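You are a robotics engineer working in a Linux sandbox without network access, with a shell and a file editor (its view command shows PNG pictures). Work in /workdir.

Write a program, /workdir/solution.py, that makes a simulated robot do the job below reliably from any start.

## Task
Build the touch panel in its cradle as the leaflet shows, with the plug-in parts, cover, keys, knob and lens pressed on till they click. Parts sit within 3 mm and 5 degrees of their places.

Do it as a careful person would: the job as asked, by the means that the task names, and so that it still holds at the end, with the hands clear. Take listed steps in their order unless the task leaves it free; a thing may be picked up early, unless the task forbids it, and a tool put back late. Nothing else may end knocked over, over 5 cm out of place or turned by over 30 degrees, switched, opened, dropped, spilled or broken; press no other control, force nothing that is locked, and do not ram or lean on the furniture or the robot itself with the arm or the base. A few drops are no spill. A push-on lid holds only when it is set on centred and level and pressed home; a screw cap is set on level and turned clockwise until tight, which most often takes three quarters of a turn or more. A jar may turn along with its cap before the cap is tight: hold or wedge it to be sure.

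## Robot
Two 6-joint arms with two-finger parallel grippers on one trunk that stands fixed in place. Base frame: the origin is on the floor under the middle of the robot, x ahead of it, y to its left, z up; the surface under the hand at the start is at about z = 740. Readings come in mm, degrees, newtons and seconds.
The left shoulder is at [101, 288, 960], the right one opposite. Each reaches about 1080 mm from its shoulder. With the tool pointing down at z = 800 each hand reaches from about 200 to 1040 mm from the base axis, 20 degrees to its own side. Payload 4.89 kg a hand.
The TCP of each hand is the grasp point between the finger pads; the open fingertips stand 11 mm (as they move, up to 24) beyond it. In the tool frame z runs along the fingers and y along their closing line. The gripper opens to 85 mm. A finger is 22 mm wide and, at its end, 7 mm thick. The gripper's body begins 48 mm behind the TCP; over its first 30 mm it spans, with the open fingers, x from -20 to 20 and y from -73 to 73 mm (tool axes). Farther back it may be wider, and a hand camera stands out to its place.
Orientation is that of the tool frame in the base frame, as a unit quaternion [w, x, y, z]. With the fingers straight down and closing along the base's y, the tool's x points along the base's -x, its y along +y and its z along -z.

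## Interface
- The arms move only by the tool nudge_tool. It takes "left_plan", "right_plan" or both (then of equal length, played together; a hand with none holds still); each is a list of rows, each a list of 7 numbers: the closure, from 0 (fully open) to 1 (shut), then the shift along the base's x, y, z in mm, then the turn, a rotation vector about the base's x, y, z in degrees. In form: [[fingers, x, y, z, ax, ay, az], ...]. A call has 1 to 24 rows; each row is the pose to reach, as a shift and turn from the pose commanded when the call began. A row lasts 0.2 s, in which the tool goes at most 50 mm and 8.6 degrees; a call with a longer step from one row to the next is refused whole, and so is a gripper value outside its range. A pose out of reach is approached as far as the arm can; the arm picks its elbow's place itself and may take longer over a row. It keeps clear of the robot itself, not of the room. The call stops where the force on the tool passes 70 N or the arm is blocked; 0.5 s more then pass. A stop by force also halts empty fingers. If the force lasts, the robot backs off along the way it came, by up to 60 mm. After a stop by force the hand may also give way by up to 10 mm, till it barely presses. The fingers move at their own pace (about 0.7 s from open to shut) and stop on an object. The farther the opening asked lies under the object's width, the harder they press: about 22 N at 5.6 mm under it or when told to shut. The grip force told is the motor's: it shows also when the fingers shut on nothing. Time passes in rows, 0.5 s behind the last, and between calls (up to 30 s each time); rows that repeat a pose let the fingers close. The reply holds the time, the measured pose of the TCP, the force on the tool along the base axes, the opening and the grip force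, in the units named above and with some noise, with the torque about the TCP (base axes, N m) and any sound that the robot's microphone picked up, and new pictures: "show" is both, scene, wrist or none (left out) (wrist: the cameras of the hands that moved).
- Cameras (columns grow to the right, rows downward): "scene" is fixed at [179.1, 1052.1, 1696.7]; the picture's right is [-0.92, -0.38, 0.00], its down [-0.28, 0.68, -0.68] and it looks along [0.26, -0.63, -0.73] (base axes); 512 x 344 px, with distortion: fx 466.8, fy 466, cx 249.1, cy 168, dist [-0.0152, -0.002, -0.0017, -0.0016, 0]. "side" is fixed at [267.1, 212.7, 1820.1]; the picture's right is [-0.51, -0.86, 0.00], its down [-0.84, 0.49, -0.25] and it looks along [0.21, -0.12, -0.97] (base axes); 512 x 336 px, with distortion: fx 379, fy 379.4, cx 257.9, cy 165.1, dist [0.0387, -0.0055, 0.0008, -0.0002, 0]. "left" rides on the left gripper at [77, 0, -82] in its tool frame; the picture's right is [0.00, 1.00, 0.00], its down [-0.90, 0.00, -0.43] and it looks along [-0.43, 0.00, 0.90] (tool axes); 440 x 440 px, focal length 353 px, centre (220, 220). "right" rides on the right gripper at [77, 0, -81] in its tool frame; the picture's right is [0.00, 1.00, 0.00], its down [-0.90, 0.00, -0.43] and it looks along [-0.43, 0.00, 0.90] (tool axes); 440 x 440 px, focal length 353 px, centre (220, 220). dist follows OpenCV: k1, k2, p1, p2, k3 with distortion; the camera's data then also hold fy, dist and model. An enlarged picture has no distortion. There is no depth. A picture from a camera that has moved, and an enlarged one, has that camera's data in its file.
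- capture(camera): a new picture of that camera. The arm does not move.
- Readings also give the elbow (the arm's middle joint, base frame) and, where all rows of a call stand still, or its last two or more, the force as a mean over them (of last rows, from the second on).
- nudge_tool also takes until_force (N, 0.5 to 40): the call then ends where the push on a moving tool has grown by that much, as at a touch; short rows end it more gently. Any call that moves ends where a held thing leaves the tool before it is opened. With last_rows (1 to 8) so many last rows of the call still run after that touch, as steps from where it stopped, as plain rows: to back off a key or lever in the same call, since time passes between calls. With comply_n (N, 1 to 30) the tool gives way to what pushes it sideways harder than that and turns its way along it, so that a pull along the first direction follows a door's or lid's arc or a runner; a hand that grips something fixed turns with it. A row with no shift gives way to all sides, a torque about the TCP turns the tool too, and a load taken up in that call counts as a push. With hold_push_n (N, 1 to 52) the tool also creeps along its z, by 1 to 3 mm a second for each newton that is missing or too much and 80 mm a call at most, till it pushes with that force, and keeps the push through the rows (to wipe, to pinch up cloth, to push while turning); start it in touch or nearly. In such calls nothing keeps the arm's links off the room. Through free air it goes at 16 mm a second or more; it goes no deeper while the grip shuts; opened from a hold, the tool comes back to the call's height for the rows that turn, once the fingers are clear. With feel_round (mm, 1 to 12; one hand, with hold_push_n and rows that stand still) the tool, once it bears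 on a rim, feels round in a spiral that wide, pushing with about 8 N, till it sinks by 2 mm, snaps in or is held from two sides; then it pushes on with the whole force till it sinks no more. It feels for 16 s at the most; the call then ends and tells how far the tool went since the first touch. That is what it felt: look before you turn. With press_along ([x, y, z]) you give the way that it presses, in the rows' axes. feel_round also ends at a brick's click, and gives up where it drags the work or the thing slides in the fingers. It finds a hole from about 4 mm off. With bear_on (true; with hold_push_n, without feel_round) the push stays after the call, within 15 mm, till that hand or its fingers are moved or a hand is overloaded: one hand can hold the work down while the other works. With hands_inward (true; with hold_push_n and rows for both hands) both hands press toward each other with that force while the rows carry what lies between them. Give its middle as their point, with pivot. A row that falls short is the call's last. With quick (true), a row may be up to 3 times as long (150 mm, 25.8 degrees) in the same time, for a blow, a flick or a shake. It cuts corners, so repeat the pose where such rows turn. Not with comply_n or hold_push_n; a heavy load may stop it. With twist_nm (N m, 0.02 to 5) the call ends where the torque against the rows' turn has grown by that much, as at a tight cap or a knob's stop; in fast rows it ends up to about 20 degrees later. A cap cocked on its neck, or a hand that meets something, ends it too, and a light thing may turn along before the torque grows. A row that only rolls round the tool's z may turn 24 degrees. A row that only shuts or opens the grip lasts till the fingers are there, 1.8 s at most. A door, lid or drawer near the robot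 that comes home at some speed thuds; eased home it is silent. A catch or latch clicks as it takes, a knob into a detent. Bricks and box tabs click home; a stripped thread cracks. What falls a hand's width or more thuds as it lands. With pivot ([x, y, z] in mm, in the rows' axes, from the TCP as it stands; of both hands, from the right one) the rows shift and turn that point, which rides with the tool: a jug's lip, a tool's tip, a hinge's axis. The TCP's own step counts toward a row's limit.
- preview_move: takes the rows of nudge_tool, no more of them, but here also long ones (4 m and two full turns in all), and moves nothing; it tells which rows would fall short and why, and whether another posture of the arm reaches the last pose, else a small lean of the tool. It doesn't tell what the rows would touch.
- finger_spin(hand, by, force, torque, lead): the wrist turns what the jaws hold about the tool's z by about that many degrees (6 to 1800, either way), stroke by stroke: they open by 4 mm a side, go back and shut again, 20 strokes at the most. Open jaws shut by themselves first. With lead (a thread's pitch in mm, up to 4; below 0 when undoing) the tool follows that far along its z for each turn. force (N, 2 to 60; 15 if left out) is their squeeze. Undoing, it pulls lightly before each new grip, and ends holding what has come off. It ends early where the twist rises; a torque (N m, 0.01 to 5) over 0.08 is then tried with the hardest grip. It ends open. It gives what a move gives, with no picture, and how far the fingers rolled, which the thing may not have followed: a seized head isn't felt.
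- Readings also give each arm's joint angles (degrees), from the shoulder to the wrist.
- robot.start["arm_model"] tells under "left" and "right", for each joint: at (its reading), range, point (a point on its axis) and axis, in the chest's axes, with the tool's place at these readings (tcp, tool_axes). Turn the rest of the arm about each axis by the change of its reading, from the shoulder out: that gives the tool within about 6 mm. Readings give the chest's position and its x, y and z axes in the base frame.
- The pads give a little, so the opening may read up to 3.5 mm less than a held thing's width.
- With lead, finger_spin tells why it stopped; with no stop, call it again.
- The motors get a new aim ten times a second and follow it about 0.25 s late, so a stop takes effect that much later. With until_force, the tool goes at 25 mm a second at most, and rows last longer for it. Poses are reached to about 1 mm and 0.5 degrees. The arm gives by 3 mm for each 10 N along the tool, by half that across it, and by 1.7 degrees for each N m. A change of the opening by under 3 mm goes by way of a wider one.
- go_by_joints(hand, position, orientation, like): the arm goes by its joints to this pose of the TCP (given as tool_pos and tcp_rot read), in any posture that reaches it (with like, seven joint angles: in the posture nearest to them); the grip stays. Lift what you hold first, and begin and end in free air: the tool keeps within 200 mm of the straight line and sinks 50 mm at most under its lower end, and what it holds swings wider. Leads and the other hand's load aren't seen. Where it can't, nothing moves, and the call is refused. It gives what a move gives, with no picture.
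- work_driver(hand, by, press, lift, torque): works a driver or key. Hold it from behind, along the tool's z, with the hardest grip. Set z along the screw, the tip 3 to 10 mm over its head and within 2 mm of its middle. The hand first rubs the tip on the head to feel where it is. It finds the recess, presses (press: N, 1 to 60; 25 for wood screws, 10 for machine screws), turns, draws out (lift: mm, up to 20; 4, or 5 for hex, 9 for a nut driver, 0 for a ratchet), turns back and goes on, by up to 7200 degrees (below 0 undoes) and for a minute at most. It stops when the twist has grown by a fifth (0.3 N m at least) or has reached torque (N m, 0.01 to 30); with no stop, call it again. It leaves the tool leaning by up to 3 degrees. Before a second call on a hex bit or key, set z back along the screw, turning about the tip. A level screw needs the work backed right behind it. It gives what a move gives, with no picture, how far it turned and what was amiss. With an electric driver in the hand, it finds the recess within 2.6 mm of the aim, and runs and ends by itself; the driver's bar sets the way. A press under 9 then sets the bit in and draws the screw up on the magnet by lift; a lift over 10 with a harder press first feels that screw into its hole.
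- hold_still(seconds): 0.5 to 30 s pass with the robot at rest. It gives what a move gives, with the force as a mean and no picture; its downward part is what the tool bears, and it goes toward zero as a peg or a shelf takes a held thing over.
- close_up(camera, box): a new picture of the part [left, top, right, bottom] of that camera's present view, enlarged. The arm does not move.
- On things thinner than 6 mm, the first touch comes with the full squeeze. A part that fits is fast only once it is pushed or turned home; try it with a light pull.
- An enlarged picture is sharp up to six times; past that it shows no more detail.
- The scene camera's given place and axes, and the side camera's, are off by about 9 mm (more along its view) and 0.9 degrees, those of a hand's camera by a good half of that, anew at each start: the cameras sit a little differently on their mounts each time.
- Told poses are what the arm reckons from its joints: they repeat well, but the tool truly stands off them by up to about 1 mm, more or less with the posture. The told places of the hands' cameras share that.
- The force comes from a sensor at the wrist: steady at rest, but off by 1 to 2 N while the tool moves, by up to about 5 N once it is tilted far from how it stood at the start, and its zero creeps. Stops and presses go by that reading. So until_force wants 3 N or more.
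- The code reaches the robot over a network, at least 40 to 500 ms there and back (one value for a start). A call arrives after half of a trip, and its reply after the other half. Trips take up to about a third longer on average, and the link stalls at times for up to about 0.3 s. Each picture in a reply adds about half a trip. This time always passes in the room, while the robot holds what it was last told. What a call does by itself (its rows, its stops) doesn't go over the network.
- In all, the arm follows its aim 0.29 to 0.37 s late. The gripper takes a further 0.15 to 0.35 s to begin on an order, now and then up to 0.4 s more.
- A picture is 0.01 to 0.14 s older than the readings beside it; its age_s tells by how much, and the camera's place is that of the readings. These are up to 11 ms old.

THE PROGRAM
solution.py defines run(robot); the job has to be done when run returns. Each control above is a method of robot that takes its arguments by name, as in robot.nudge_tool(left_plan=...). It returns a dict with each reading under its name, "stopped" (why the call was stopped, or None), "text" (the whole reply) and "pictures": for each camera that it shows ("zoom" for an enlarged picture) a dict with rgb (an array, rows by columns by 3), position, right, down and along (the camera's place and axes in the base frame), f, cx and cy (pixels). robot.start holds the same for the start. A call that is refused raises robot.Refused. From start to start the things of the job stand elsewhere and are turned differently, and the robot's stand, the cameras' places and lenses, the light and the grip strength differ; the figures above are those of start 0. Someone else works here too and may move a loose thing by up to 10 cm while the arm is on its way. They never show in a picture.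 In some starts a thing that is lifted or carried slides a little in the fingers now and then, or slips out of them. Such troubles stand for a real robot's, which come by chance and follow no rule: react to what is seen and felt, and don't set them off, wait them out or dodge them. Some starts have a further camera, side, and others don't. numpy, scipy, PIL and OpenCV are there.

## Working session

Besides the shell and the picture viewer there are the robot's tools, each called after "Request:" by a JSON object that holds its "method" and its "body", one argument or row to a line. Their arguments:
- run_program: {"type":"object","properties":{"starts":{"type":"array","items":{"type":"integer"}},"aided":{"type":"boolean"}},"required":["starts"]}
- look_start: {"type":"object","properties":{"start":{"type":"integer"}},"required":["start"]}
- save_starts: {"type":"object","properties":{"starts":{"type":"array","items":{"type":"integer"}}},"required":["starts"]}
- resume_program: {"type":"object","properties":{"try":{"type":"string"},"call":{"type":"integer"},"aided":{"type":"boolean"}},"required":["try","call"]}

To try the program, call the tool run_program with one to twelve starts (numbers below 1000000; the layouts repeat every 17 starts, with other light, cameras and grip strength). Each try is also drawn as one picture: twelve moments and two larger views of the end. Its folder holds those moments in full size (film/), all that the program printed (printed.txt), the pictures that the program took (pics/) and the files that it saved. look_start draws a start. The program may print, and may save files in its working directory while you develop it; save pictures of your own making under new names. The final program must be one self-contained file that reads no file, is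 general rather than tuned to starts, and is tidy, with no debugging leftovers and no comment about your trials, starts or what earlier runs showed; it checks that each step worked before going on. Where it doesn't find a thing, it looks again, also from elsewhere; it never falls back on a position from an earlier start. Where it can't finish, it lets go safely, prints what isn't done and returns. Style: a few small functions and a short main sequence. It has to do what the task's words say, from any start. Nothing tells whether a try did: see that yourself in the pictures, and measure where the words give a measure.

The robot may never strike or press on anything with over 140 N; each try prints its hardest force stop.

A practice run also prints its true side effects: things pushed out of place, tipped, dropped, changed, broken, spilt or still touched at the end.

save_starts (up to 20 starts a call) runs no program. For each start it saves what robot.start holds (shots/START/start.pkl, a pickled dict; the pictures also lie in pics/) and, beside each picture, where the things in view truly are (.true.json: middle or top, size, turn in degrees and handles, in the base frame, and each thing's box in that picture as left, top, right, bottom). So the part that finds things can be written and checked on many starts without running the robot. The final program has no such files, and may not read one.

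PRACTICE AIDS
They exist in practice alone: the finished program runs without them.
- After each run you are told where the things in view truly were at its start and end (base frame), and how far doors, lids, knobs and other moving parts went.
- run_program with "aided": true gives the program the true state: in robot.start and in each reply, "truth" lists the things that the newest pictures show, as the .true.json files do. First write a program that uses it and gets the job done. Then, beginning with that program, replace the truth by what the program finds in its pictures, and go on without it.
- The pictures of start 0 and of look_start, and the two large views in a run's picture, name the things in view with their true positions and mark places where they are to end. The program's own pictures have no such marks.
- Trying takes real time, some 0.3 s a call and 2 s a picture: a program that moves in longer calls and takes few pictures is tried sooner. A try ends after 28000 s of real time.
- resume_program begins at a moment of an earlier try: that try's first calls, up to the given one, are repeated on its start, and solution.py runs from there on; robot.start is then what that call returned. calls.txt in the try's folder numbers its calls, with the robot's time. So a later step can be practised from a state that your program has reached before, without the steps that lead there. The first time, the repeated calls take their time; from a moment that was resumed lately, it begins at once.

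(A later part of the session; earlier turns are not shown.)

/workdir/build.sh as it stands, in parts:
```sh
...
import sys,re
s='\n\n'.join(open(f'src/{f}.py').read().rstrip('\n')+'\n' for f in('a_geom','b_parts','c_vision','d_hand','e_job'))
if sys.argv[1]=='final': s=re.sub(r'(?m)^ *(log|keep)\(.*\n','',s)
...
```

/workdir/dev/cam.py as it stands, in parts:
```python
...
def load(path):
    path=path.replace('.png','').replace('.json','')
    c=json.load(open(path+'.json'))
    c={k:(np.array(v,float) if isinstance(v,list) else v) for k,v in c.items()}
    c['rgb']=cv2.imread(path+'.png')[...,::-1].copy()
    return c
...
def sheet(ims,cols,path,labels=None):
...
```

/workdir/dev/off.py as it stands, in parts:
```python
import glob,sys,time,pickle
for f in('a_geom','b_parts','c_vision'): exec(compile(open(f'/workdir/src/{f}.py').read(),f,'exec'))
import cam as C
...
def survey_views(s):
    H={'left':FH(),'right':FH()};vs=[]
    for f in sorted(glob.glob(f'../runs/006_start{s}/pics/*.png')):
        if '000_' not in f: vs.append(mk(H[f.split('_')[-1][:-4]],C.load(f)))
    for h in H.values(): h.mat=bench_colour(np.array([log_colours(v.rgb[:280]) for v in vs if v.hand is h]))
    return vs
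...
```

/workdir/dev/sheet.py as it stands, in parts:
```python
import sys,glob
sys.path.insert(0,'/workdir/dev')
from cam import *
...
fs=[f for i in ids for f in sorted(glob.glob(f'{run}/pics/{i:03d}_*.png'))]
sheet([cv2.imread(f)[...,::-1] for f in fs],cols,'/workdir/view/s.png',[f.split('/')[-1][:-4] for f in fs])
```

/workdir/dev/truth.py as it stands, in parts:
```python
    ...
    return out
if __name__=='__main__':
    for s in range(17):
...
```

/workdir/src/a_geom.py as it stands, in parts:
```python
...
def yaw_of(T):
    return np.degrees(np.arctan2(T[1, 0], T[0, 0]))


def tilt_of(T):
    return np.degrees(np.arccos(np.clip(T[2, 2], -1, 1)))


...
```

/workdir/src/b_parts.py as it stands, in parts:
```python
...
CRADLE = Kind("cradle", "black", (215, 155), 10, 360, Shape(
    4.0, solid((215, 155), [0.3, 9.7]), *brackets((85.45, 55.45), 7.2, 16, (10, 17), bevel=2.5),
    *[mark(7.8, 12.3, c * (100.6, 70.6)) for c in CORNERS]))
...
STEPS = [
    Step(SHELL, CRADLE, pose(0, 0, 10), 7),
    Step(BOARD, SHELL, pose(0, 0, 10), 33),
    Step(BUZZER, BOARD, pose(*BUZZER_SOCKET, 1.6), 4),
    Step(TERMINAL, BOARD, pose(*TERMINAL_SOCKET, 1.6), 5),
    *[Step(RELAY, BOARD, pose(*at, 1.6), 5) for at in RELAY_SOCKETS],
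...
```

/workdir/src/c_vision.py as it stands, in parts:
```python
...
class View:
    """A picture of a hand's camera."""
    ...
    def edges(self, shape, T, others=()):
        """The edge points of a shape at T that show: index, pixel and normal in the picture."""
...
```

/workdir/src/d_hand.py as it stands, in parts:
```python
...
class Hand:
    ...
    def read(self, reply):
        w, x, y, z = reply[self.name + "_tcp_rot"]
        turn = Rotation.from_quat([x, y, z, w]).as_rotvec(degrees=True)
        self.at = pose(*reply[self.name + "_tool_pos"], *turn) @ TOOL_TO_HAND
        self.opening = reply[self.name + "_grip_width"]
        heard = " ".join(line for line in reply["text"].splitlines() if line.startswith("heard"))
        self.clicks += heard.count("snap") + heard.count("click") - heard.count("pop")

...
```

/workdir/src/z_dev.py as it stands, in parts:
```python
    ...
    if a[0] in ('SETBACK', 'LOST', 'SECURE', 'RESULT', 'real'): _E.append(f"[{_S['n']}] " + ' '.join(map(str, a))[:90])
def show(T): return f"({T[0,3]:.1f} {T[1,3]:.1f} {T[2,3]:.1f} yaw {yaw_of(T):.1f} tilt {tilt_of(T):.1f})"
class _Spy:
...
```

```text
truly, at the start (base frame, mm): back shell middle [760.0, 283.0, 761.0], turned -95.0 degrees; circuit board middle [630.0, 285.0, 747.0], turned -90.0 degrees; spacer middle [538.0, 121.0, 751.0], turned -84.0 degrees; spacer middle [496.0, 212.0, 751.0], turned 27.0 degrees; spacer middle [507.0, 345.0, 751.0], turned 147.0 degrees; spacer middle [668.0, -311.0, 751.0], turned 130.0 degrees; display carrier middle [616.0, -159.0, 746.0], turned -91.0 degrees; display module middle [747.0, 444.0, 751.0], turned -6.0 degrees; cover glass middle [745.0, -387.0, 747.0], turned 24.0 degrees; relay middle [474.0, -102.0, 748.0], turned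 117.0 degrees; relay middle [531.0, 44.0, 748.0], turned 95.0 degrees; terminal block middle [838.0, 154.0, 748.0], turned -148.0 degrees; buzzer middle [534.0, 218.0, 747.0], turned 144.0 degrees; front cover middle [846.0, -250.0, 768.0], turned -178.0 degrees; green key cap middle [543.0, 169.0, 748.0], turned -173.0 degrees; yellow key cap middle [507.0, -305.0, 748.0], turned -103.0 degrees
truly, at the end (base frame, mm): back shell middle [710.0, 50.0, 771.0], turned -90.0 degrees; circuit board middle [710.0, 50.0, 767.0], turned -90.0 degrees; spacer middle [752.0, 122.0, 773.0], turned -81.0 degrees; spacer middle [668.0, 122.0, 773.0], turned 70.0 degrees; spacer middle [668.0, -22.0, 773.0], turned 147.0 degrees; spacer middle [752.0, -22.0, 773.0], turned 129.0 degrees; display carrier middle [710.0, 50.0, 790.0], turned -90.0 degrees; display module middle [724.0, 61.0, 790.0], turned -90.0 degrees; cover glass middle [724.0, 61.0, 795.0], turned 90.0 degrees; relay middle [691.0, 94.0, 770.0], turned -90.0 degrees; relay middle [729.0, 94.0, 770.0], turned 90.0 degrees; terminal block middle [691.0, 4.0, 770.0], turned 90.0 degrees; buzzer middle [729.0, 4.0, 769.0], turned 143.0 degrees; front cover middle [710.0, 50.0, 786.0], turned -90.0 degrees; green key cap middle [677.0, 104.0, 804.0], turned 90.0 degrees; yellow key cap middle [677.0, 74.0, 804.0], turned 0.0 degrees
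 >> heard: snap
[672 1323s] down 5 [ 0.22 -0.24  0.24  0.14 -0.12 -0.29] 1
[678 1331s] CHECK knob [ 0.02  0.13 -0.49  0.08  0.24 -0.  ] 0.94 0.92
[679 1337s] RESULT 0 [] 0
The touch panel is built.
[679 1337s] real 985 cpu 107
                                                                                                                                                                                                                                                                                                                                                                                                                                                                                                                                                                                                                                                                                                                                                                                                                                                                                                                                                                                                                                                                                                                                                                                                                                                                                                                                                                                                                                                                                                                                                                                                                                                                                                                                                                                                                                                                                                                                                                                                                                                                                                                                                                                    [163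] SETBACK terminal block the left hand didn't get there (fell short)
[458] SETBACK cover glass the fingers didn't close on it
[679] RESULT 0 [] 0
[679] real 985 cpu 107

start 6: the program ran to its end; ended at 405 s after 225 calls; force stops 0; side effects: none; picture: runs/010_start6/film.png
truly, at the start (base frame, mm): back shell middle [723.0, 272.0, 761.0], turned -86.0 degrees; circuit board middle [558.0, 285.0, 747.0], turned -111.0 degrees; spacer middle [428.0, -35.0, 751.0], turned 85.0 degrees; spacer middle [506.0, 135.0, 751.0], turned 76.0 degrees; spacer middle [486.0, -75.0, 751.0], turned -28.0 degrees; spacer middle [731.0, -69.0, 751.0], turned -131.0 degrees; display carrier middle [530.0, -185.0, 746.0], turned -90.0 degrees; display module middle [643.0, 452.0, 751.0], turned 9.0 degrees; cover glass middle [605.0, -379.0, 747.0], turned 10.0 degrees; relay middle [455.0, 80.0, 748.0], turned 56.0 degrees; relay middle [464.0, 419.0, 748.0], turned -138.0 degrees; terminal block middle [442.0, 156.0, 748.0], turned 170.0 degrees; buzzer middle [417.0, 26.0, 747.0], turned 27.0 degrees; front cover middle [670.0, -185.0, 768.0], turned -90.0 degrees; green key cap middle [513.0, -322.0, 748.0], turned -85.0 degrees; yellow key cap middle [392.0, -279.0, 748.0], turned -166.0 degrees
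truly, at the end (base frame, mm): back shell middle [614.0, 51.0, 775.0], turned -89.0 degrees; circuit board middle [558.0, 285.0, 747.0], turned -111.0 degrees; spacer middle [428.0, -35.0, 751.0], turned 85.0 degrees; spacer middle [506.0, 135.0, 751.0], turned 76.0 degrees; spacer middle [486.0, -75.0, 751.0], turned -28.0 degrees; spacer middle [713.0, -79.0, 751.0], turned -146.0 degrees; display carrier middle [530.0, -185.0, 746.0], turned -90.0 degrees; display module middle [643.0, 452.0, 751.0], turned 9.0 degrees; cover glass middle [605.0, -379.0, 747.0], turned 10.0 degrees; relay middle [455.0, 80.0, 748.0], turned 56.0 degrees; relay middle [464.0, 419.0, 748.0], turned -138.0 degrees; terminal block middle [442.0, 156.0, 748.0], turned 170.0 degrees; buzzer middle [417.0, 26.0, 747.0], turned 27.0 degrees; front cover middle [670.0, -185.0, 768.0], turned -90.0 degrees; green key cap middle [513.0, -322.0, 748.0], turned -85.0 degrees; yellow key cap middle [392.0, -279.0, 748.0], turned -166.0 degrees
lay module, cover glass, front cover, green key cap, yellow key cap, blue key cap, red key cap, lens, knob
[225 405s] real 278 cpu 29
                                                                                                                                                                                                                                                                                                                                                                                                                                                                                                                                                                                                                                                                                                                                                                                                                                                                                                                                                                                                                                                                                                                                                                                                                                                                             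                                                                                                                                                                                                                                                                                                                                                                                                                                                                                                                                                                                                                                                                                                                                                                                                                                                                                                       [79] SETBACK back shell it doesn't lie there any more
[99] SETBACK back shell the left hand didn't get there (fell short)
[147] SETBACK back shell it doesn't sit right
[221] SETBACK back shell it isn't in sight
[225] RESULT 20 ['back shell'] 0
[225] real 278 cpu 29

start 8: the program ran to its end; ended at 725 s after 510 calls; force stops 0; side effects: none; picture: runs/010_start8/film.png
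truly, at the start (base frame, mm): back shell middle [627.0, 366.0, 761.0], turned -89.0 degrees; circuit board middle [470.0, 487.0, 747.0], turned -54.0 degrees; spacer middle [370.0, -44.0, 751.0], turned 108.0 degrees; spacer middle [741.0, 220.0, 751.0], turned 139.0 degrees; spacer middle [478.0, 145.0, 751.0], turned 8.0 degrees; spacer middle [762.0, 123.0, 751.0], turned 145.0 degrees; display carrier middle [551.0, -98.0, 746.0], turned -78.0 degrees; display module middle [658.0, 598.0, 743.0], turned -10.0 degrees; cover glass middle [569.0, -254.0, 747.0], turned -17.0 degrees; relay middle [447.0, 140.0, 748.0], turned 79.0 degrees; relay middle [401.0, 232.0, 748.0], turned -128.0 degrees; terminal block middle [603.0, 18.0, 748.0], turned 173.0 degrees; buzzer middle [499.0, 99.0, 747.0], turned 75.0 degrees; front cover middle [712.0, -92.0, 768.0], turned -100.0 degrees; green key cap middle [453.0, 73.0, 748.0], turned -162.0 degrees; yellow key cap middle [478.0, -255.0, 748.0], turned -148.0 degrees
truly, at the end (base frame, mm): back shell middle [610.0, 150.0, 771.0], turned -90.0 degrees; circuit board middle [609.0, 149.0, 767.0], turned -90.0 degrees; spacer middle [652.0, 221.0, 773.0], turned 120.0 degrees; spacer middle [652.0, 77.0, 773.0], turned 139.0 degrees; spacer middle [568.0, 78.0, 773.0], turned 9.0 degrees; spacer middle [568.0, 222.0, 773.0], turned 147.0 degrees; display carrier middle [610.0, 149.0, 790.0], turned -90.0 degrees; display module middle [658.0, 598.0, 743.0], turned -10.0 degrees; cover glass middle [569.0, -254.0, 747.0], turned -17.0 degrees; relay middle [590.0, 193.0, 770.0], turned 90.0 degrees; relay middle [628.0, 193.0, 770.0], turned -90.0 degrees; terminal block middle [590.0, 103.0, 770.0], turned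 -90.0 degrees; buzzer middle [628.0, 103.0, 769.0], turned 60.0 degrees; front cover middle [712.0, -92.0, 768.0], turned -100.0 degrees; green key cap middle [453.0, 73.0, 748.0], turned -162.0 degrees; yellow key cap middle [478.0, -255.0, 748.0], turned -148.0 degrees
                                                                                                                                                                                                                                                                                                                                                                                                                                                                                                                                                                                                                                                                                                                                                                                                                                                                                                                                                                                                                                                                                                                                                                                                                                                                                                                                                                                                                                                                                                                                                                                                                                                                                                                                                                                                                                                                                                                                                                                                                                                                                                                                [246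] SETBACK spacer the left hand didn't get there (fell short)
[289] SETBACK spacer the left hand didn't get there (fell short)
[465] SETBACK display module something is in the way of the fingers
[478] SETBACK display module something is in the way of the fingers
[491] SETBACK display module something is in the way of the fingers
[506] SETBACK display module the fingers didn't close on it
[510] RESULT 9 ['display module'] 0
[510] real 618 cpu 78

start 9: the program ran to its end; ended at 1021 s after 627 calls; force stops 0; side effects: none; picture: runs/010_start9/film.png
truly, at the start (base frame, mm): back shell middle [672.0, 389.0, 761.0], turned -94.0 degrees; circuit board middle [537.0, 387.0, 747.0], turned -88.0 degrees; spacer middle [408.0, 284.0, 751.0], turned 148.0 degrees; spacer middle [412.0, 179.0, 751.0], turned 146.0 degrees; spacer middle [591.0, -33.0, 751.0], turned -19.0 degrees; spacer middle [461.0, 179.0, 751.0], turned -119.0 degrees; display carrier middle [518.0, -89.0, 746.0], turned -91.0 degrees; display module middle [681.0, 553.0, 751.0], turned -3.0 degrees; cover glass middle [715.0, -280.0, 746.0], turned 11.0 degrees; relay middle [453.0, 329.0, 748.0], turned -75.0 degrees; relay middle [489.0, 139.0, 748.0], turned -168.0 degrees; terminal block middle [393.0, 346.0, 748.0], turned 171.0 degrees; buzzer middle [560.0, -276.0, 747.0], turned -176.0 degrees; front cover middle [689.0, -74.0, 768.0], turned -94.0 degrees; green key cap middle [552.0, -318.0, 748.0], turned 82.0 degrees; yellow key cap middle [579.0, -217.0, 748.0], turned 103.0 degrees
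truly, at the end (base frame, mm): back shell middle [610.0, 150.0, 771.0], turned -90.0 degrees; circuit board middle [611.0, 149.0, 767.0], turned -90.0 degrees; spacer middle [653.0, 222.0, 773.0], turned -4.0 degrees; spacer middle [569.0, 222.0, 773.0], turned -116.0 degrees; display carrier middle [611.0, 149.0, 790.0], turned -90.0 degrees; display module middle [625.0, 161.0, 790.0], turned -90.0 degrees; cover glass middle [625.0, 162.0, 795.0], turned 90.0 degrees; relay middle [592.0, 193.0, 770.0], turned -90.0 degrees; relay middle [630.0, 193.0, 770.0], turned 91.0 degrees; terminal block middle [592.0, 103.0, 770.0], turned 91.0 degrees; front cover middle [610.0, 150.0, 786.0], turned -90.0 degrees; green key cap middle [577.0, 204.0, 804.0], turned 180.0 degrees; yellow key cap middle [577.0, 174.0, 804.0], turned 90.0 degrees; blue key cap middle [577.0, 144.0, 804.0], turned -90.0 degrees; red key cap middle [578.0, 114.0, 804.0], turned 91.0 degrees; rotary knob middle [625.0, 86.0, 811.0], turned -127.0 degrees
]
[620 1010s]    >> heard: snap
[620 1010s] down 5 [ 0.23 -0.19 -0.01 -0.16  0.01  0.13] 1
[626 1016s] CHECK knob [ 0.32 -0.34 -0.32 -0.21  0.08  0.  ] 0.94 0.94
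[627 1021s] RESULT 0 [] 0
The touch panel is built.
[627 1021s] real 822 cpu 113
                                                                                                                                                                                                                                                                                                                                                                                                                                                                                                                                                                                                                                                                                                                                                                                                                                                                                                                                                                                                                                                                                                                                                                                                                                                                                                                                                                                                                                                                                                                                                                                                                                                                                                                                                                                                                                                                                                                                                                                                                                                                                                                                                                                    [402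] SETBACK cover glass the fingers didn't close on it
[415] SETBACK cover glass the fingers didn't close on it
[627] RESULT 0 [] 0
[627] real 822 cpu 113

start 10: the program ran to its end; ended at 1008 s after 653 calls; force stops 0; side effects: none; picture: runs/010_start10/film.png
truly, at the start (base frame, mm): back shell middle [635.0, 434.0, 761.0], turned -87.0 degrees; circuit board middle [480.0, 459.0, 747.0], turned -84.0 degrees; spacer middle [493.0, 43.0, 751.0], turned -125.0 degrees; spacer middle [506.0, 341.0, 751.0], turned 151.0 degrees; spacer middle [385.0, 283.0, 751.0], turned 42.0 degrees; spacer middle [719.0, 182.0, 751.0], turned -63.0 degrees; display carrier middle [445.0, -184.0, 746.0], turned 75.0 degrees; display module middle [670.0, 627.0, 748.0], turned -18.0 degrees; cover glass middle [597.0, -201.0, 749.0], turned 1.0 degrees; relay middle [345.0, 392.0, 748.0], turned 50.0 degrees; relay middle [328.0, 34.0, 748.0], turned 84.0 degrees; terminal block middle [713.0, 87.0, 748.0], turned 73.0 degrees; buzzer middle [655.0, 164.0, 747.0], turned 161.0 degrees; front cover middle [617.0, -61.0, 768.0], turned -100.0 degrees; green key cap middle [433.0, 102.0, 748.0], turned 35.0 degrees; yellow key cap middle [444.0, 1.0, 748.0], turned 172.0 degrees
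truly, at the end (base frame, mm): back shell middle [560.0, 200.0, 771.0], turned -90.0 degrees; circuit board middle [561.0, 200.0, 767.0], turned -90.0 degrees; spacer middle [518.0, 128.0, 773.0], turned -124.0 degrees; spacer middle [602.0, 272.0, 773.0], turned 116.0 degrees; spacer middle [518.0, 272.0, 773.0], turned 87.0 degrees; spacer middle [602.0, 128.0, 773.0], turned -66.0 degrees; display carrier middle [559.0, 201.0, 790.0], turned -90.0 degrees; display module middle [573.0, 213.0, 790.0], turned -90.0 degrees; cover glass middle [573.0, 213.0, 795.0], turned 90.0 degrees; relay middle [542.0, 244.0, 770.0], turned -90.0 degrees; relay middle [580.0, 244.0, 770.0], turned 89.0 degrees; terminal block middle [541.0, 154.0, 770.0], turned -90.0 degrees; buzzer middle [579.0, 154.0, 769.0], turned 162.0 degrees; front cover middle [560.0, 200.0, 786.0], turned -90.0 degrees; green key cap middle [527.0, 254.0, 804.0], turned 0.0 degrees; yellow key cap middle [527.0, 224.0, 804.0], turned -180.0 degrees
997s]    >> heard: snap
[646 997s] down 5 [-0.16 -0.34 -0.38 -0.01 -0.13 -0.27] 1
[652 1004s] CHECK knob [-0.61  0.31 -0.01 -0.12 -0.08 -0.  ] 0.95 0.95
[653 1008s] RESULT 0 [] 0
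The touch panel is built.
[653 1008s] real 855 cpu 103
                                                                                                                                                                                                                                                                                                                                                                                                                                                                                                                                                                                                                                                                                                                                                                                                                                                                                                                                                                                                                                                                                                                                                                                                                                                                                                                                                                                                                                                                                                                                                                                                                                                                                                                                                                                                                                                                                                                                                                                                                                                                                                                                                                                    [152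] SETBACK terminal block it doesn't lie there any more
[201] SETBACK relay the left hand didn't get there (fell short)
[653] RESULT 0 [] 0
[653] real 855 cpu 103

start 11: the program ran to its end; ended at 901 s after 461 calls; force stops 0; side effects: none; picture: runs/010_start11/film.png
truly, at the start (base frame, mm): back shell middle [626.0, 280.0, 761.0], turned -77.0 degrees; circuit board middle [474.0, 298.0, 747.0], turned -89.0 degrees; spacer middle [416.0, 110.0, 751.0], turned -55.0 degrees; spacer middle [383.0, 94.0, 751.0], turned 123.0 degrees; spacer middle [427.0, 67.0, 751.0], turned -119.0 degrees; spacer middle [454.0, 177.0, 751.0], turned 171.0 degrees; display carrier middle [469.0, -168.0, 746.0], turned -89.0 degrees; display module middle [496.0, 450.0, 746.0], turned 3.0 degrees; cover glass middle [636.0, -371.0, 748.0], turned 6.0 degrees; relay middle [346.0, 196.0, 748.0], turned 39.0 degrees; relay middle [404.0, 459.0, 748.0], turned 137.0 degrees; terminal block middle [666.0, -75.0, 748.0], turned -40.0 degrees; buzzer middle [427.0, -42.0, 747.0], turned -73.0 degrees; front cover middle [620.0, -201.0, 768.0], turned -88.0 degrees; green key cap middle [462.0, -433.0, 748.0], turned 7.0 degrees; yellow key cap middle [429.0, 23.0, 748.0], turned -57.0 degrees
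truly, at the end (base frame, mm): back shell middle [560.0, 50.0, 771.0], turned -90.0 degrees; circuit board middle [559.0, 50.0, 767.0], turned -90.0 degrees; spacer middle [602.0, -22.0, 773.0], turned -68.0 degrees; spacer middle [517.0, -22.0, 773.0], turned 76.0 degrees; spacer middle [602.0, 122.0, 773.0], turned -109.0 degrees; spacer middle [518.0, 122.0, 773.0], turned -173.0 degrees; display carrier middle [559.0, 50.0, 790.0], turned -90.0 degrees; display module middle [573.0, 62.0, 790.0], turned -90.0 degrees; cover glass middle [636.0, -366.0, 749.0], turned 6.0 degrees; relay middle [578.0, 94.0, 770.0], turned 90.0 degrees; terminal block middle [540.0, 4.0, 770.0], turned 90.0 degrees; buzzer middle [578.0, 4.0, 769.0], turned -57.0 degrees; front cover middle [620.0, -201.0, 768.0], turned -88.0 degrees; green key cap middle [462.0, -433.0, 748.0], turned 7.0 degrees; yellow key cap middle [429.0, 23.0, 748.0], turned -57.0 degrees; blue key cap middle [503.0, -424.0, 748.0], turned -101.0 degrees
, blue key cap, red key cap, lens, knob
[461 901s] real 706 cpu 86
                                                                                                                                                                                                                                                                                                                                                                                                                                                                                                                                                                                                                                                                                                                                                                                                                                                                                                                                                                                                                                                                                                                                                                                                                                                                                                                                                  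                                                                                                                                                                                                                                                                                                                                                                                                                                                                                                                                                                                                                                                                                                                                                                                                                                  [185] SETBACK relay it doesn't lie there any more
[413] SETBACK cover glass the fingers didn't close on it
[427] SETBACK cover glass the fingers didn't close on it
[441] SETBACK cover glass the fingers didn't close on it
[457] SETBACK cover glass the fingers didn't close on it
[461] RESULT 8 ['cover glass'] 0
[461] real 706 cpu 86

start 12: the program ran to its end; ended at 569 s after 544 calls; force stops 0; side effects: none; picture: runs/010_start12/film.png
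truly, at the start (base frame, mm): back shell middle [526.0, 301.0, 761.0], turned -83.0 degrees; circuit board middle [388.0, 283.0, 747.0], turned -94.0 degrees; spacer middle [318.0, 416.0, 751.0], turned -80.0 degrees; spacer middle [312.0, -69.0, 751.0], turned -134.0 degrees; spacer middle [277.0, 220.0, 751.0], turned 127.0 degrees; spacer middle [593.0, 77.0, 751.0], turned 155.0 degrees; display carrier middle [366.0, -191.0, 746.0], turned -89.0 degrees; display module middle [490.0, 450.0, 751.0], turned 0.0 degrees; cover glass middle [529.0, -346.0, 749.0], turned -1.0 degrees; relay middle [312.0, 14.0, 748.0], turned -152.0 degrees; relay middle [239.0, -181.0, 748.0], turned 57.0 degrees; terminal block middle [292.0, 65.0, 748.0], turned -130.0 degrees; buzzer middle [601.0, -9.0, 747.0], turned -21.0 degrees; front cover middle [511.0, -204.0, 768.0], turned -98.0 degrees; green key cap middle [323.0, -304.0, 748.0], turned 99.0 degrees; yellow key cap middle [249.0, -315.0, 748.0], turned -58.0 degrees
truly, at the end (base frame, mm): back shell middle [460.0, 50.0, 771.0], turned -90.0 degrees; circuit board middle [460.0, 49.0, 767.0], turned -90.0 degrees; spacer middle [318.0, 416.0, 751.0], turned -80.0 degrees; spacer middle [502.0, -22.0, 773.0], turned -179.0 degrees; spacer middle [418.0, 122.0, 773.0], turned 52.0 degrees; spacer middle [502.0, 121.0, 773.0], turned 156.0 degrees; display carrier middle [366.0, -191.0, 746.0], turned -89.0 degrees; display module middle [490.0, 450.0, 751.0], turned 0.0 degrees; cover glass middle [529.0, -346.0, 749.0], turned -1.0 degrees; relay middle [441.0, 93.0, 770.0], turned -90.0 degrees; relay middle [479.0, 93.0, 770.0], turned 89.0 degrees; terminal block middle [441.0, 3.0, 770.0], turned 90.0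 degrees; buzzer middle [479.0, 3.0, 769.0], turned -37.0 degrees; front cover middle [511.0, -204.0, 768.0], turned -98.0 degrees; green key cap middle [323.0, -304.0, 748.0], turned 99.0 degrees; yellow key cap middle [249.0, -315.0, 748.0], turned -58.0 degrees
, display carrier, display module, cover glass, front cover, green key cap, yellow key cap, blue key cap, red key cap, lens, knob
[544 569s] real 442 cpu 43
                                                                                                                                                                                                                                                                                                                                                                                                                                                                                                                                                                                                                                                                                                                                                                                                                                                                                                                                                                                                                                                                                                                                                                                                                                                                                                                                                                                                                                                                                                                                                                                                                                                                                                                                                                                                                                                                                                                                                                                                                                                          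                                                                                                                          [363] SETBACK spacer no grasp of it is in reach
[422] SETBACK spacer no grasp of it is in reach
[481] SETBACK spacer no grasp of it is in reach
[540] SETBACK spacer no grasp of it is in reach
[544] RESULT 11 ['spacer'] 0
[544] real 442 cpu 43
```

```bash
cd /workdir; cat > dev/ctx.sh <<'E'
#!/bin/bash
# ctx.sh RUN from to : printed lines and calls between call numbers
awk -v a=$2 -v b=$3 '{n=substr($1,2)+0; if(substr($1,1,1)=="[" && $2 ~ /s\]$/ && n>=a && n<=b) print}' /workdir/runs/$1/printed.txt | cut -c1-${4:-190}
E
cat > dev/cf.sh <<'E'
#!/bin/bash
sed -n "$2,$3p" /workdir/runs/$1/calls_full.txt | sed 's/the force on the tool changed by as much as was asked.*/TOUCH/; s/nudge_tool //' | cut -c1-${4:-200}
E
chmod +x dev/*.sh; dev/cf.sh 010_start0 281 285; dev/cf.sh 010_start0 508 511; dev/cf.sh 010_start1 210 212; dev/cf.sh 010_start5 161 163;  dev/cf.sh 010_start6 96 99; dev/cf.sh 010_start8 244 246; dev/cf.sh 010_start10 199 201
```

```text
281 456.8 left 3 [0.99, 0.09, -0.25, 8.13, 0.15, 0.11, -0.44] {} -> [579.3, 119.1, 803.4] [-0.7, -1.7, 0.3] 12.8 22.1 []
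282 456.8 close_up  0  {'camera': 'left', 'box': [125, 144, 303, 322]} -> ['2.47 times; it has an f, cx and cy of its own']
283 458.9 left 4 [0.99, -0.09, -4.2, -13.16, 4.78, 0.07, -0.21] {} -> [580.5, 116.7, 794.6] [-2.0, 7.9, 14.6] 12.8 21.5 []
284 460.2 left 2 [0.99, -0.73, -2.29, -4.13, -0.8, -0.43, 0.3] {} -> [580.4, 116.7, 794.5] [-4.5, 17.4, 25.9] 12.8 21.5 []
285 461.8 left 4 [0.99, 0.0, 0.0, 0.0, 0.0, 0.0, 0.0] {} -> [580.5, 116.7, 794.5] [-4.2, 17.4, 26.1] 12.8 22.0 []
508 801.8 capture  0  {'camera': 'left'} -> ['taken']
509 803.9 left 3 [0.98, -1.75, 2.17, -8.27, 4.08, -0.26, 0.49] {} -> [527.8, 106.0, 821.7] [0.2, -1.4, 3.6] 14.0 22.0 []
510 805.2 left 2 [0.98, -0.25, 0.37, -2.17, 0.67, 0.41, -0.06] {} -> [528.1, 105.7, 821.6] [-1.9, -1.9, 10.4] 14.0 21.8 []
511 806.4 left 2 [0.98, -1.47, 1.44, -4.1, 0.72, 0.46, 0.05] {} -> [528.2, 105.7, 821.3] [2.4, -4.0, 18.1] 14.0 21.6 []
210 372.5 close_up  0  {'camera': 'left', 'box': [123, 207, 298, 382]} -> ['2.51 times; it has an f, cx and cy of its own']
211 374.7 left 3 [0.91, 2.19, 0.49, -5.98, -0.08, 0.89, 0.03] {} -> [598.9, 44.7, 796.9] [-3.6, 1.4, 11.2] 19.8 43.3 []
212 376.1 left 2 [0.91, 0.38, 1.13, -4.41, -0.12, 0.07, 0.01] {} -> [600.5, 45.1, 796.8] [-2.2, -0.4, 19.4] 19.8 43.4 []
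161 315.3 left 2 [1.0, -0.41, -0.27, -1.24, -0.01, -0.11, -0.2] {} -> [690.9, 0.4, 797.6] [-0.6, 1.2, 6.5] 12.1 27.1 []
162 316.8 left 2 [1.0, -0.81, 0.13, -1.14, 0.07, 0.15, 0.28] {} -> [690.7, 0.1, 797.7] [-0.3, -0.1, 8.1] 12.1 27.9 []
163 318.4 left 2 [1.0, -0.98, 0.8, -3.95, 0.25, 0.48, 0.21] {} -> [690.3, 0.1, 797.5] [0.9, -0.6, 15.3] 12.1 28.3 []
96 177.8 left 7 [1.0, 0.35, -0.13, -56.05, 0.31, -0.69, -0.04] {} -> [560.2, 50.7, 788.6] [0.4, 0.0, -0.9] 2.9 39.0 []
97 177.8 capture  0  {'camera': 'left'} -> ['taken']
98 180.5 left 4 [1.0, 0.22, 0.1, -11.87, 2.49, 0.34, -0.16] {} -> [560.3, 50.1, 782.1] [-1.9, 1.5, 11.2] 2.9 38.9 []
99 182.1 left 3 [1.0, 0.01, 0.8, -5.71, 0.9, 0.38, 0.04] {} -> [560.4, 49.9, 782.0] [-4.4, -0.2, 25.9] 2.9 38.9 []
244 357.9 close_up  0  {'camera': 'left', 'box': [126, 182, 304, 360]} -> ['2.47 times; it has an f, cx and cy of its own']
245 359.8 left 4 [1.0, 2.63, 0.02, -15.02, 0.09, -0.25, -0.01] {} -> [664.0, 220.8, 827.8] [-1.9, 0.8, 11.3] 11.2 44.8 []
246 361.1 left 3 [1.0, 0.25, 0.52, -4.13, 0.04, -0.45, -0.04] {} -> [666.1, 221.6, 820.3] [3.4, 0.7, 0.6] 11.2 45.0 []
199 308.9 left 2 [0.91, -0.49, 0.88, -1.33, -0.08, -0.12, 0.25] {} -> [582.9, 244.3, 797.5] [-0.1, -0.4, 5.1] 19.8 35.1 []
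200 310.1 left 2 [0.91, 0.01, 0.58, -1.23, 0.02, -0.12, -0.33] {} -> [582.9, 245.1, 797.3] [-1.2, -0.4, 10.1] 19.8 34.4 []
201 311.3 left 2 [0.91, -0.12, 0.33, -4.09, 0.08, 0.02, 0.16] {} -> [583.2, 245.4, 797.1] [-1.0, -0.3, 17.3] 19.8 34.3 []
```

```bash
cd /workdir && dev/ctx.sh 010_start0 165 300 | grep -v ">> stopped"; echo; dev/ctx.sh 010_start1 195 235; echo; dev/ctx.sh 010_start5 145 166
```

```text
[165 268s] settled [ 0.22  0.43  7.48 -0.08 -0.16  0.07]
[166 271s]    >> heard: snap
[166 271s] down 5 [-0.18  0.23 -1.72 -0.08 -0.16  0.07] 1
[172 278s] CHECK terminal block [-1.17  0.14  0.31 -0.08 -0.23 -0.03] 1.0 0.63
[172 278s] ===== relay
[172 278s] leads relay [(0.98, [454.0, 268.0]), (0.95, [334.0, 429.0])]
[175 284s] inspect relay [(0.99, [454.0, 268.0])]
[176 284s] grasp left 0.55 (454.0 268.0 771.6 yaw -6.9 tilt 0.0) (580.5 143.8 793.2 yaw -90.0 tilt 0.0) 13
[178 287s] hover [ 0.12  0.13 -0.01 -0.   -0.    0.09] 1.0 1.0
[180 292s] gripped 12.8 13 [ 0.08 -0.05 -0.23  0.24  0.1  -0.24]
[183 295s] held [([0.37, 0.35, -1.12, 0.32, 1.9, -0.35], 0.79), ([0.45, 0.48, -1.25, -0.04, 1.95, 0.0], 0.98)]
[185 299s] held [([-4.46, 0.29, 4.07, -0.08, 6.25, -0.15], 0.5), ([-4.14, 0.03, -3.19, 0.01, -12.21, -0.04], 0.64)]
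[187 302s] held [([-0.1, 0.08, 0.43, 0.16, -0.65, -0.02], 0.64), ([-3.23, 0.14, -5.4, 0.07, -14.93, -0.2], 0.43)]
[187 302s] host [ 0.19  0.27 -0.    0.    0.   -0.  ] 0.62 97
[188 304s] settled [-0.06 -0.2   7.42 -0.2  -0.09 -0.26]
[189 306s] down 5 [-0.16 -0.4   2.52 -0.12 -0.17 -0.27] 0
[190 308s] down 8 [-0.16 -0.3   2.42 -0.2  -0.09 -0.26] 0
[191 310s] down 12 [ 0.14 -0.5   2.42 -0.2  -0.09 -0.26] 0
[192 313s] down 18 [ 0.94 -0.4   1.82 -0.2  -0.09 -0.26] 0
[194 314s] held [([-0.16, -0.18, 0.53, 0.07, 1.16, 0.07], 0.5), ([-1.65, -0.06, -5.62, -0.05, -14.58, 0.15], 0.81)]
[194 314s] host [-0.06 -0.03 -0.01  0.    0.   -0.01] 0.79 100
[196 318s] settled [-0.23  0.27  8.47  0.16  0.11 -0.14]
[197 321s] down 5 [ 0.07 -0.23 -1.53  0.16  0.11 -0.14] 0
[198 323s] down 8 [-0.03 -0.43 -1.83  0.16  0.11 -0.14] 0
[199 325s] down 12 [ 0.07 -0.83 -2.13 -0.01  0.09 -0.06] 0
[200 328s] down 18 [ 0.17 -1.13 -2.33  0.08 -0.13 -0.19] 0
[202 330s] held [([-1.52, 0.58, 0.85, 0.2, 1.57, 0.13], 0.73), ([2.87, -0.28, -5.78, -0.11, -8.01, 0.16], 0.84)]
[202 330s] host [-0.18  0.42 -0.   -0.   -0.    0.01] 0.59 111
[206 335s] settled [ 0.31 -0.55  8.61  0.04  0.12  0.13]
[207 340s] down 5 [ 0.01 -0.25 -4.89  0.04  0.12  0.13] 0
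[208 341s] down 8 [ 0.01  0.15 -5.39  0.12  0.2   0.15] 0
[209 343s] down 12 [ 0.21  0.05 -5.69  0.29  0.26 -0.08] 0
[210 346s] down 18 [ 0.41 -0.05 -5.49  0.71  0.1  -0.38] 0
[212 347s] held [([1.05, 0.39, -1.49, 0.09, -0.05, -0.05], 0.72), ([2.9, 0.07, -6.91, 0.03, 5.3, -0.02], 0.64)]
[212 347s] host [-0.04 -0.81 -0.01 -0.   -0.    0.01] 0.85 107
[212 347s] settled [ 0.07 -0.04  8.69  0.14 -0.09 -0.  ]
[213 352s] down 5 [ 0.77 -0.24 -6.51  0.14 -0.09 -0.  ] 0
[214 353s] down 8 [ 0.57 -0.34 -8.31  0.14 -0.09 -0.  ] 0
[215 354s] down 12 [ 0.67 -0.74 -8.81  0.24 -0.14 -0.1 ] 0
[216 356s] down 18 [ 0.57 -0.44 -9.11  0.5  -0.04 -0.16] 0
[219 359s] held [([2.63, 0.33, -2.07, 0.05, -3.27, 0.04], 0.76), ([2.34, 0.33, -3.32, 0.04, -0.07, 0.07], 0.94)]
[219 359s] host [-0.15 -0.62 -0.   -0.   -0.    0.02] 0.86 111
[223 364s] settled [-0.45 -0.28  8.22  0.07 -0.16  0.02]
[224 368s] down 5 [-0.35 -0.08 -6.48  0.07 -0.16  0.02] 0
[225 370s] down 8 [-0.05 -0.18 -8.28  0.07 -0.16  0.02] 0
[226 371s] down 12 [ -0.25   0.12 -10.08   0.07  -0.16   0.02] 0
[227 372s] down 18 [ -0.05   0.02 -11.98   0.18  -0.22  -0.08] 0
[229 374s] held [([4.82, 0.15, -2.61, 0.08, -9.71, -0.02], 0.72), ([0.15, -0.13, 4.74, -0.11, -4.66, -0.15], 0.74)]
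[229 374s] host [-0.24 -0.72 -0.01 -0.   -0.    0.02] 0.89 94
[233 380s] settled [ 0.64 -0.09  7.37  0.13 -0.03 -0.13]
[234 383s] down 5 [ 0.34 -0.39 -6.23  0.1   0.1  -0.  ] 0
[235 384s] down 8 [ 0.24 -0.59 -6.83  0.2   0.05 -0.1 ] 0
[236 386s] down 12 [ 0.34 -0.39 -7.13  0.2  -0.16 -0.  ] 0
[237 388s] down 18 [ 0.34 -0.59 -7.33  0.2  -0.16 -0.  ] 0
[237 388s] SETBACK relay it doesn't go into its seat
[242 394s] held [([-0.7, -0.02, 0.57, 0.02, 3.58, -0.03], 0.34), ([-2.02, -0.02, -2.05, 0.01, 4.8, -0.02], 0.39)]
[244 398s] held [([1.45, -0.33, 0.95, -0.08, -0.64, 0.03], 0.59), ([-0.98, -0.46, 4.4, -0.08, -0.27, 0.05], 0.64)]
[255 414s] inspect relay [(1.0, [462.3, 266.6])]
[256 414s] grasp left 0.46 (462.3 266.6 771.6 yaw -7.2 tilt 0.0) (580.5 143.8 793.2 yaw -90.0 tilt 0.0) 13
[258 417s] hover [ 0.02  0.16 -0.02 -0.   -0.    0.19] 1.0 1.0
[260 423s] gripped 13.1 13 [ 0.18 -0.21 -0.23  0.09 -0.35  0.11]
[263 426s] held [([0.98, 0.2, -0.84, 0.14, 1.61, -0.11], 0.77), ([1.08, 0.25, -0.99, 0.01, 1.63, 0.03], 0.8)]
[265 429s] held [([-5.25, 0.44, 4.84, -0.02, 5.79, -0.11], 0.52), ([-4.08, -0.02, -4.11, -0.15, -12.02, 0.04], 0.59)]
[267 432s] held [([-0.59, 0.51, 1.41, 0.14, -0.6, -0.07], 0.58), ([-3.97, 0.32, -4.36, 0.08, -11.06, -0.09], 0.7)]
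[267 432s] host [-0.55  0.03  0.01 -0.   -0.    0.01] 0.77 92
[271 437s] settled [-0.52 -0.15  7.54  0.31 -0.08 -0.32]
[272 441s] down 5 [-0.02 -0.05 -1.16  0.31 -0.08 -0.32] 0
[273 443s] down 8 [-0.02 -0.55 -1.56  0.23 -0.16 -0.33] 0
[274 445s] down 12 [-0.22 -0.45 -1.66  0.06  0.34 -0.32] 0
[275 448s] down 18 [ 0.08 -1.55 -1.96  0.15  0.11 -0.45] 0
[277 449s] held [([-1.93, 0.45, 1.26, 0.4, 3.4, 0.13], 0.63), ([-6.42, 0.21, 4.31, 0.3, 0.96, -0.0], 0.89)]
[277 449s] host [-0.66  0.03  0.    0.    0.   -0.  ] 0.73 93
[278 451s] settled [ 0.1  -0.14  7.57 -0.05 -0.11  0.04]
[279 454s] down 5 [ 0.1   0.46  3.97 -0.05 -0.11  0.04] 0
[280 455s] down 8 [ 0.3   0.46  3.87 -0.05 -0.11  0.04] 0
[282 457s] held [([-1.35, 0.43, 1.87, 0.3, 1.44, 0.09], 0.88), ([-2.41, 0.09, 6.27, -0.1, -4.73, 0.14], 0.92)]
[282 457s] host [-0.45 -0.74 -0.   -0.    0.    0.  ] 0.69 124
[284 460s] SETBACK relay the left hand didn't get there (fell short)
[290 467s] held [([1.71, -0.16, -1.31, -0.04, -1.32, 0.13], 0.91), ([7.58, 0.4, -7.04, -0.02, -7.72, -0.03], 0.81)]
[292 471s] held [([0.66, -0.49, 1.34, 0.07, 1.33, 0.07], 0.35), ([8.32, 0.06, -8.1, 0.02, -2.77, -0.03], 0.39)]

[195 350s] CHECK relay [ 0.14  1.28  1.54  0.04 -0.07 -0.72] 1.0 1.0
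[195 350s] ===== relay
[198 353s] inspect relay [(1.0, [603.4, 125.2])]
[199 353s] grasp left 0.81 (603.4 125.2 771.1 yaw -96.0 tilt 0.0) (590.6 45.0 792.7 yaw -0.4 tilt 0.0) 20
[201 356s] hover [ 0.13  0.23 -0.   -0.    0.    0.02] 1.0 1.0
[203 362s] gripped 19.8 20 [ 0.53  0.56 -0.4   0.25  0.07 -0.01]
[206 365s] held [([0.01, -0.3, -0.76, -0.09, 2.3, -0.03], 0.78), ([-0.07, -0.28, -0.65, -0.08, 2.3, -0.03], 0.78)]
[208 370s] held [([-0.28, 0.5, 0.11, 0.24, -0.18, -0.12], 0.83), ([-4.63, -0.07, 7.11, 0.05, -5.27, -0.11], 0.84)]
[210 372s] held [([-1.25, -0.05, 0.9, 0.07, 2.26, -0.07], 0.79), ([-1.6, 0.0, 1.85, 0.05, -0.79, -0.03], 0.81)]
[210 372s] host [-0.22  0.23 -0.   -0.   -0.    0.01] 0.88 85
[212 376s] SETBACK relay the left hand didn't get there (fell short)
[217 382s] held [([-0.16, 0.16, 0.77, -0.03, -0.32, 0.01], 0.66), ([5.91, 0.42, -9.28, 0.07, 6.31, 0.09], 0.83)]
[219 387s] held [([0.44, -0.44, 0.37, -0.22, -0.19, 0.13], 0.79), ([-0.02, -0.32, 1.06, -0.18, -0.42, 0.12], 0.75)]
[230 404s] inspect relay [(1.0, [603.2, 125.3])]
[231 404s] grasp left 0.79 (603.2 125.3 771.1 yaw -96.0 tilt 0.0) (590.6 45.0 792.7 yaw -0.4 tilt 0.0) 20
[233 407s] hover [ 0.12  0.64 -0.02 -0.    0.    0.05] 1.0 1.0
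[235 413s] gripped 19.8 20 [-0.14  0.07 -0.4   0.01  0.16 -0.03]

[147 288s] inspect terminal block [(0.94, [836.2, 152.0])]
[148 288s] grasp left 0.64 (836.2 152.0 771.7 yaw 32.1 tilt 0.0) (689.4 2.4 793.4 yaw -90.0 tilt 0.0) 12
[150 292s] hover [-0.21 -0.17 -0.01  0.   -0.    0.09] 1.0 1.0
[152 299s] gripped 12.1 12 [ 0.38  0.26 -0.17 -0.08 -0.14 -0.03]
[155 302s] held [([0.24, -0.15, -0.74, 0.06, 0.74, -0.02], 0.83), ([0.3, -0.16, -0.82, 0.05, 0.76, -0.02], 0.83)]
[157 308s] held [([-1.06, -0.42, 1.16, -0.02, 3.37, 0.64], 0.55), ([-3.98, -0.35, 5.96, 0.31, 2.91, -0.49], 0.73)]
[159 311s] held [([-0.13, -0.42, 0.0, 0.0, -0.28, 0.13], 0.77), ([-1.05, -0.41, 0.93, -0.07, 0.37, 0.07], 0.77)]
[159 311s] host [-0.37 -0.05  0.   -0.   -0.   -0.  ] 0.77 64
[163 318s] SETBACK terminal block the left hand didn't get there (fell short)
```

```bash
cd /workdir && cat dev/cam.py | head -60; ls runs/010_start0/pics | grep png | head -30 | tr '\n' ' '; ls runs/010_start0/pics | grep -c png; python3 -c "
import pickle;m=pickle.load(open('runs/010_start0/meta.pkl','rb'));print(len(m),list(m)[:30])"
```

```text
import json,numpy as np,cv2
def load(path):
    path=path.replace('.png','').replace('.json','')
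    c=json.load(open(path+'.json'))
    c={k:(np.array(v,float) if isinstance(v,list) else v) for k,v in c.items()}
    c['rgb']=cv2.imread(path+'.png')[...,::-1].copy()
    return c
def ray(c,u,v):
    d=c['along']+c['right']*(u-c['cx'])/c['f']+c['down']*(v-c['cy'])/c.get('fy',c['f'])
    return d/np.linalg.norm(d)
def onz(c,u,v,z):
    d=ray(c,u,v); return c['position']+d*(z-c['position'][2])/d[2]
def proj(c,P):
    d=np.asarray(P,float)-c['position']; z=d@c['along']
    return np.stack([c['cx']+c['f']*(d@c['right'])/z,c['cy']+c.get('fy',c['f'])*(d@c['down'])/z],-1)
def sheet(ims,cols,path,labels=None):
    ims=[i.copy() for i in ims]
    h=max(i.shape[0] for i in ims); w=max(i.shape[1] for i in ims)
    out=[]
    for k,i in enumerate(ims):
        o=np.zeros((h,w,3),np.uint8); o[:i.shape[0],:i.shape[1]]=i if i.ndim==3 else i[...,None]
        if labels: cv2.putText(o,str(labels[k]),(3,14),0,0.5,(255,255,0),1,cv2.LINE_AA)
        out.append(o)
    while len(out)%cols: out.append(np.zeros((h,w,3),np.uint8))
    cv2.imwrite(path,np.vstack([np.hstack(out[r:r+cols]) for r in range(0,len(out),cols)])[...,::-1])
def ortho(c,centre,yaw,z,w,h,s):
    """top view: image right = part x (yaw), image up = part y"""
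    a=np.radians(yaw);ex=np.array([np.cos(a),np.sin(a),0]);ey=np.array([-np.sin(a),np.cos(a),0])
    X,Y=np.meshgrid((np.arange(int(w*s))+.5)/s-w/2,h/2-(np.arange(int(h*s))+.5)/s)
    P=np.array([centre[0],centre[1],z])+X[...,None]*ex+Y[...,None]*ey
    uv=proj(c,P).astype(np.float32)-0.5
    return cv2.remap(c['rgb'],uv[...,0],uv[...,1],cv2.INTER_CUBIC)
def grid(im,w,h,s,step=10,o=(0,0)):
    im=im.copy()
    for x in range(-int(w/2//step)*step,int(w/2)+1,step):
        u=int(round((x+w/2)*s)); cv2.line(im,(u,0),(u,8),(255,255,0),1); cv2.putText(im,str(x+o[0]),(u-10,20),0,0.35,(255,255,0),1)
        for y in range(-int(h/2//step)*step,int(h/2)+1,step):
            v=int(round((h/2-y)*s)); cv2.circle(im,(u,v),1,(255,0,0),-1)
    for y in range(-int(h/2//step)*step,int(h/2)+1,step):
        v=int(round((h/2-y)*s)); cv2.putText(im,str(y+o[1]),(0,v+3),0,0.35,(255,255,0),1)
    return im
000_left.png 000_right.png 000_scene.png 000_side.png 004_right.png 006_right.png 009_right.png 011_right.png 015_left.png 017_left.png 020_left.png 022_left.png 025_left.png 027_left.png 031_left.png 035_left.png 038_left.png 042_left.png 049_left.png 053_left.png 063_right.png 066_right.png 070_right.png 073_right.png 080_right.png 084_right.png 094_zoom.png 098_left.png 104_left.png 106_left.png 192
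190 [0, 3, 5, 7, 9, 12, 14, 16, 18, 20, 22, 25, 28, 31, 34, 40, 43, 50, 53, 56, 59, 65, 68, 76, 79, 84, 'keep', 86, 88, 96]
```

```bash
cd /workdir && cat > dev/rv.py <<'E'
"""offline access to the views of a run, by call number"""
import glob,sys,time,pickle,json
sys.path.insert(0,'/workdir/dev')
for f in('a_geom','b_parts','c_vision','d_hand','e_job'): exec(compile(open(f'/workdir/src/{f}.py').read(),f,'exec'))
import cam as C
np.set_printoptions(suppress=True, linewidth=200, legacy='1.25')
def log(*a): pass
def keep(**k): pass
def show(T): return f"({T[0,3]:.1f} {T[1,3]:.1f} {T[2,3]:.1f} yaw {yaw_of(T):.1f} tilt {tilt_of(T):.1f})"
KINDS={k.name:k for k in [CRADLE]+[s.kind for s in STEPS]}
class FH: pass
class Run:
    def __init__(s,name):
        s.name=name;s.dir=f'/workdir/runs/{name}';s.m=pickle.load(open(s.dir+'/meta.pkl','rb'));s.keep=s.m.pop('keep',[])
        fs=sorted((f for f in glob.glob(s.dir+'/pics/*.png') if '/000_' not in f),key=lambda f:int(f.split('/')[-1].split('_')[0]))
        s.ns=[n for n in s.m if n];assert len(fs)==len(s.ns),(len(fs),len(s.ns));s.f=dict(zip(s.ns,fs))
    def view(s,n):
        m=s.m[n];h=FH();h.__dict__.update(m);h.load=None;v=View(h,C.load(s.f[n]));v.n=n;return v
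    def between(s,a,b): return [n for n in s.ns if a<=n<=b]
def overlay(v,shape,T,im=None,col=(255,0,0),others=()):
    im=v.rgb.copy() if im is None else im
    for u,w in v.edges(shape,T,others)[1].round().astype(int): im[w:w+2,u:u+2]=col
    return im
if __name__=='__main__':
    ims=[];lab=[];cols=int(sys.argv[1]);size=int(sys.argv[2])
    for a in sys.argv[3:]:
        if 'start' in a: r=Run(a);continue
        lo,hi=(a.split('-')*2)[:2]
        for n in r.between(int(lo),int(hi)): ims.append(cv2.resize(r.view(n).rgb,(size,size),interpolation=cv2.INTER_AREA));lab.append(f'{r.name[9:]}:{n}')
    C.sheet(ims,cols,'/workdir/view/s.png',lab)
E
python3 dev/rv.py 5 300 010_start0 183-229 010_start1 206-210 010_start5 155-159 010_start8 244
```

```text
(no output)
```

View /workdir/view/s.png

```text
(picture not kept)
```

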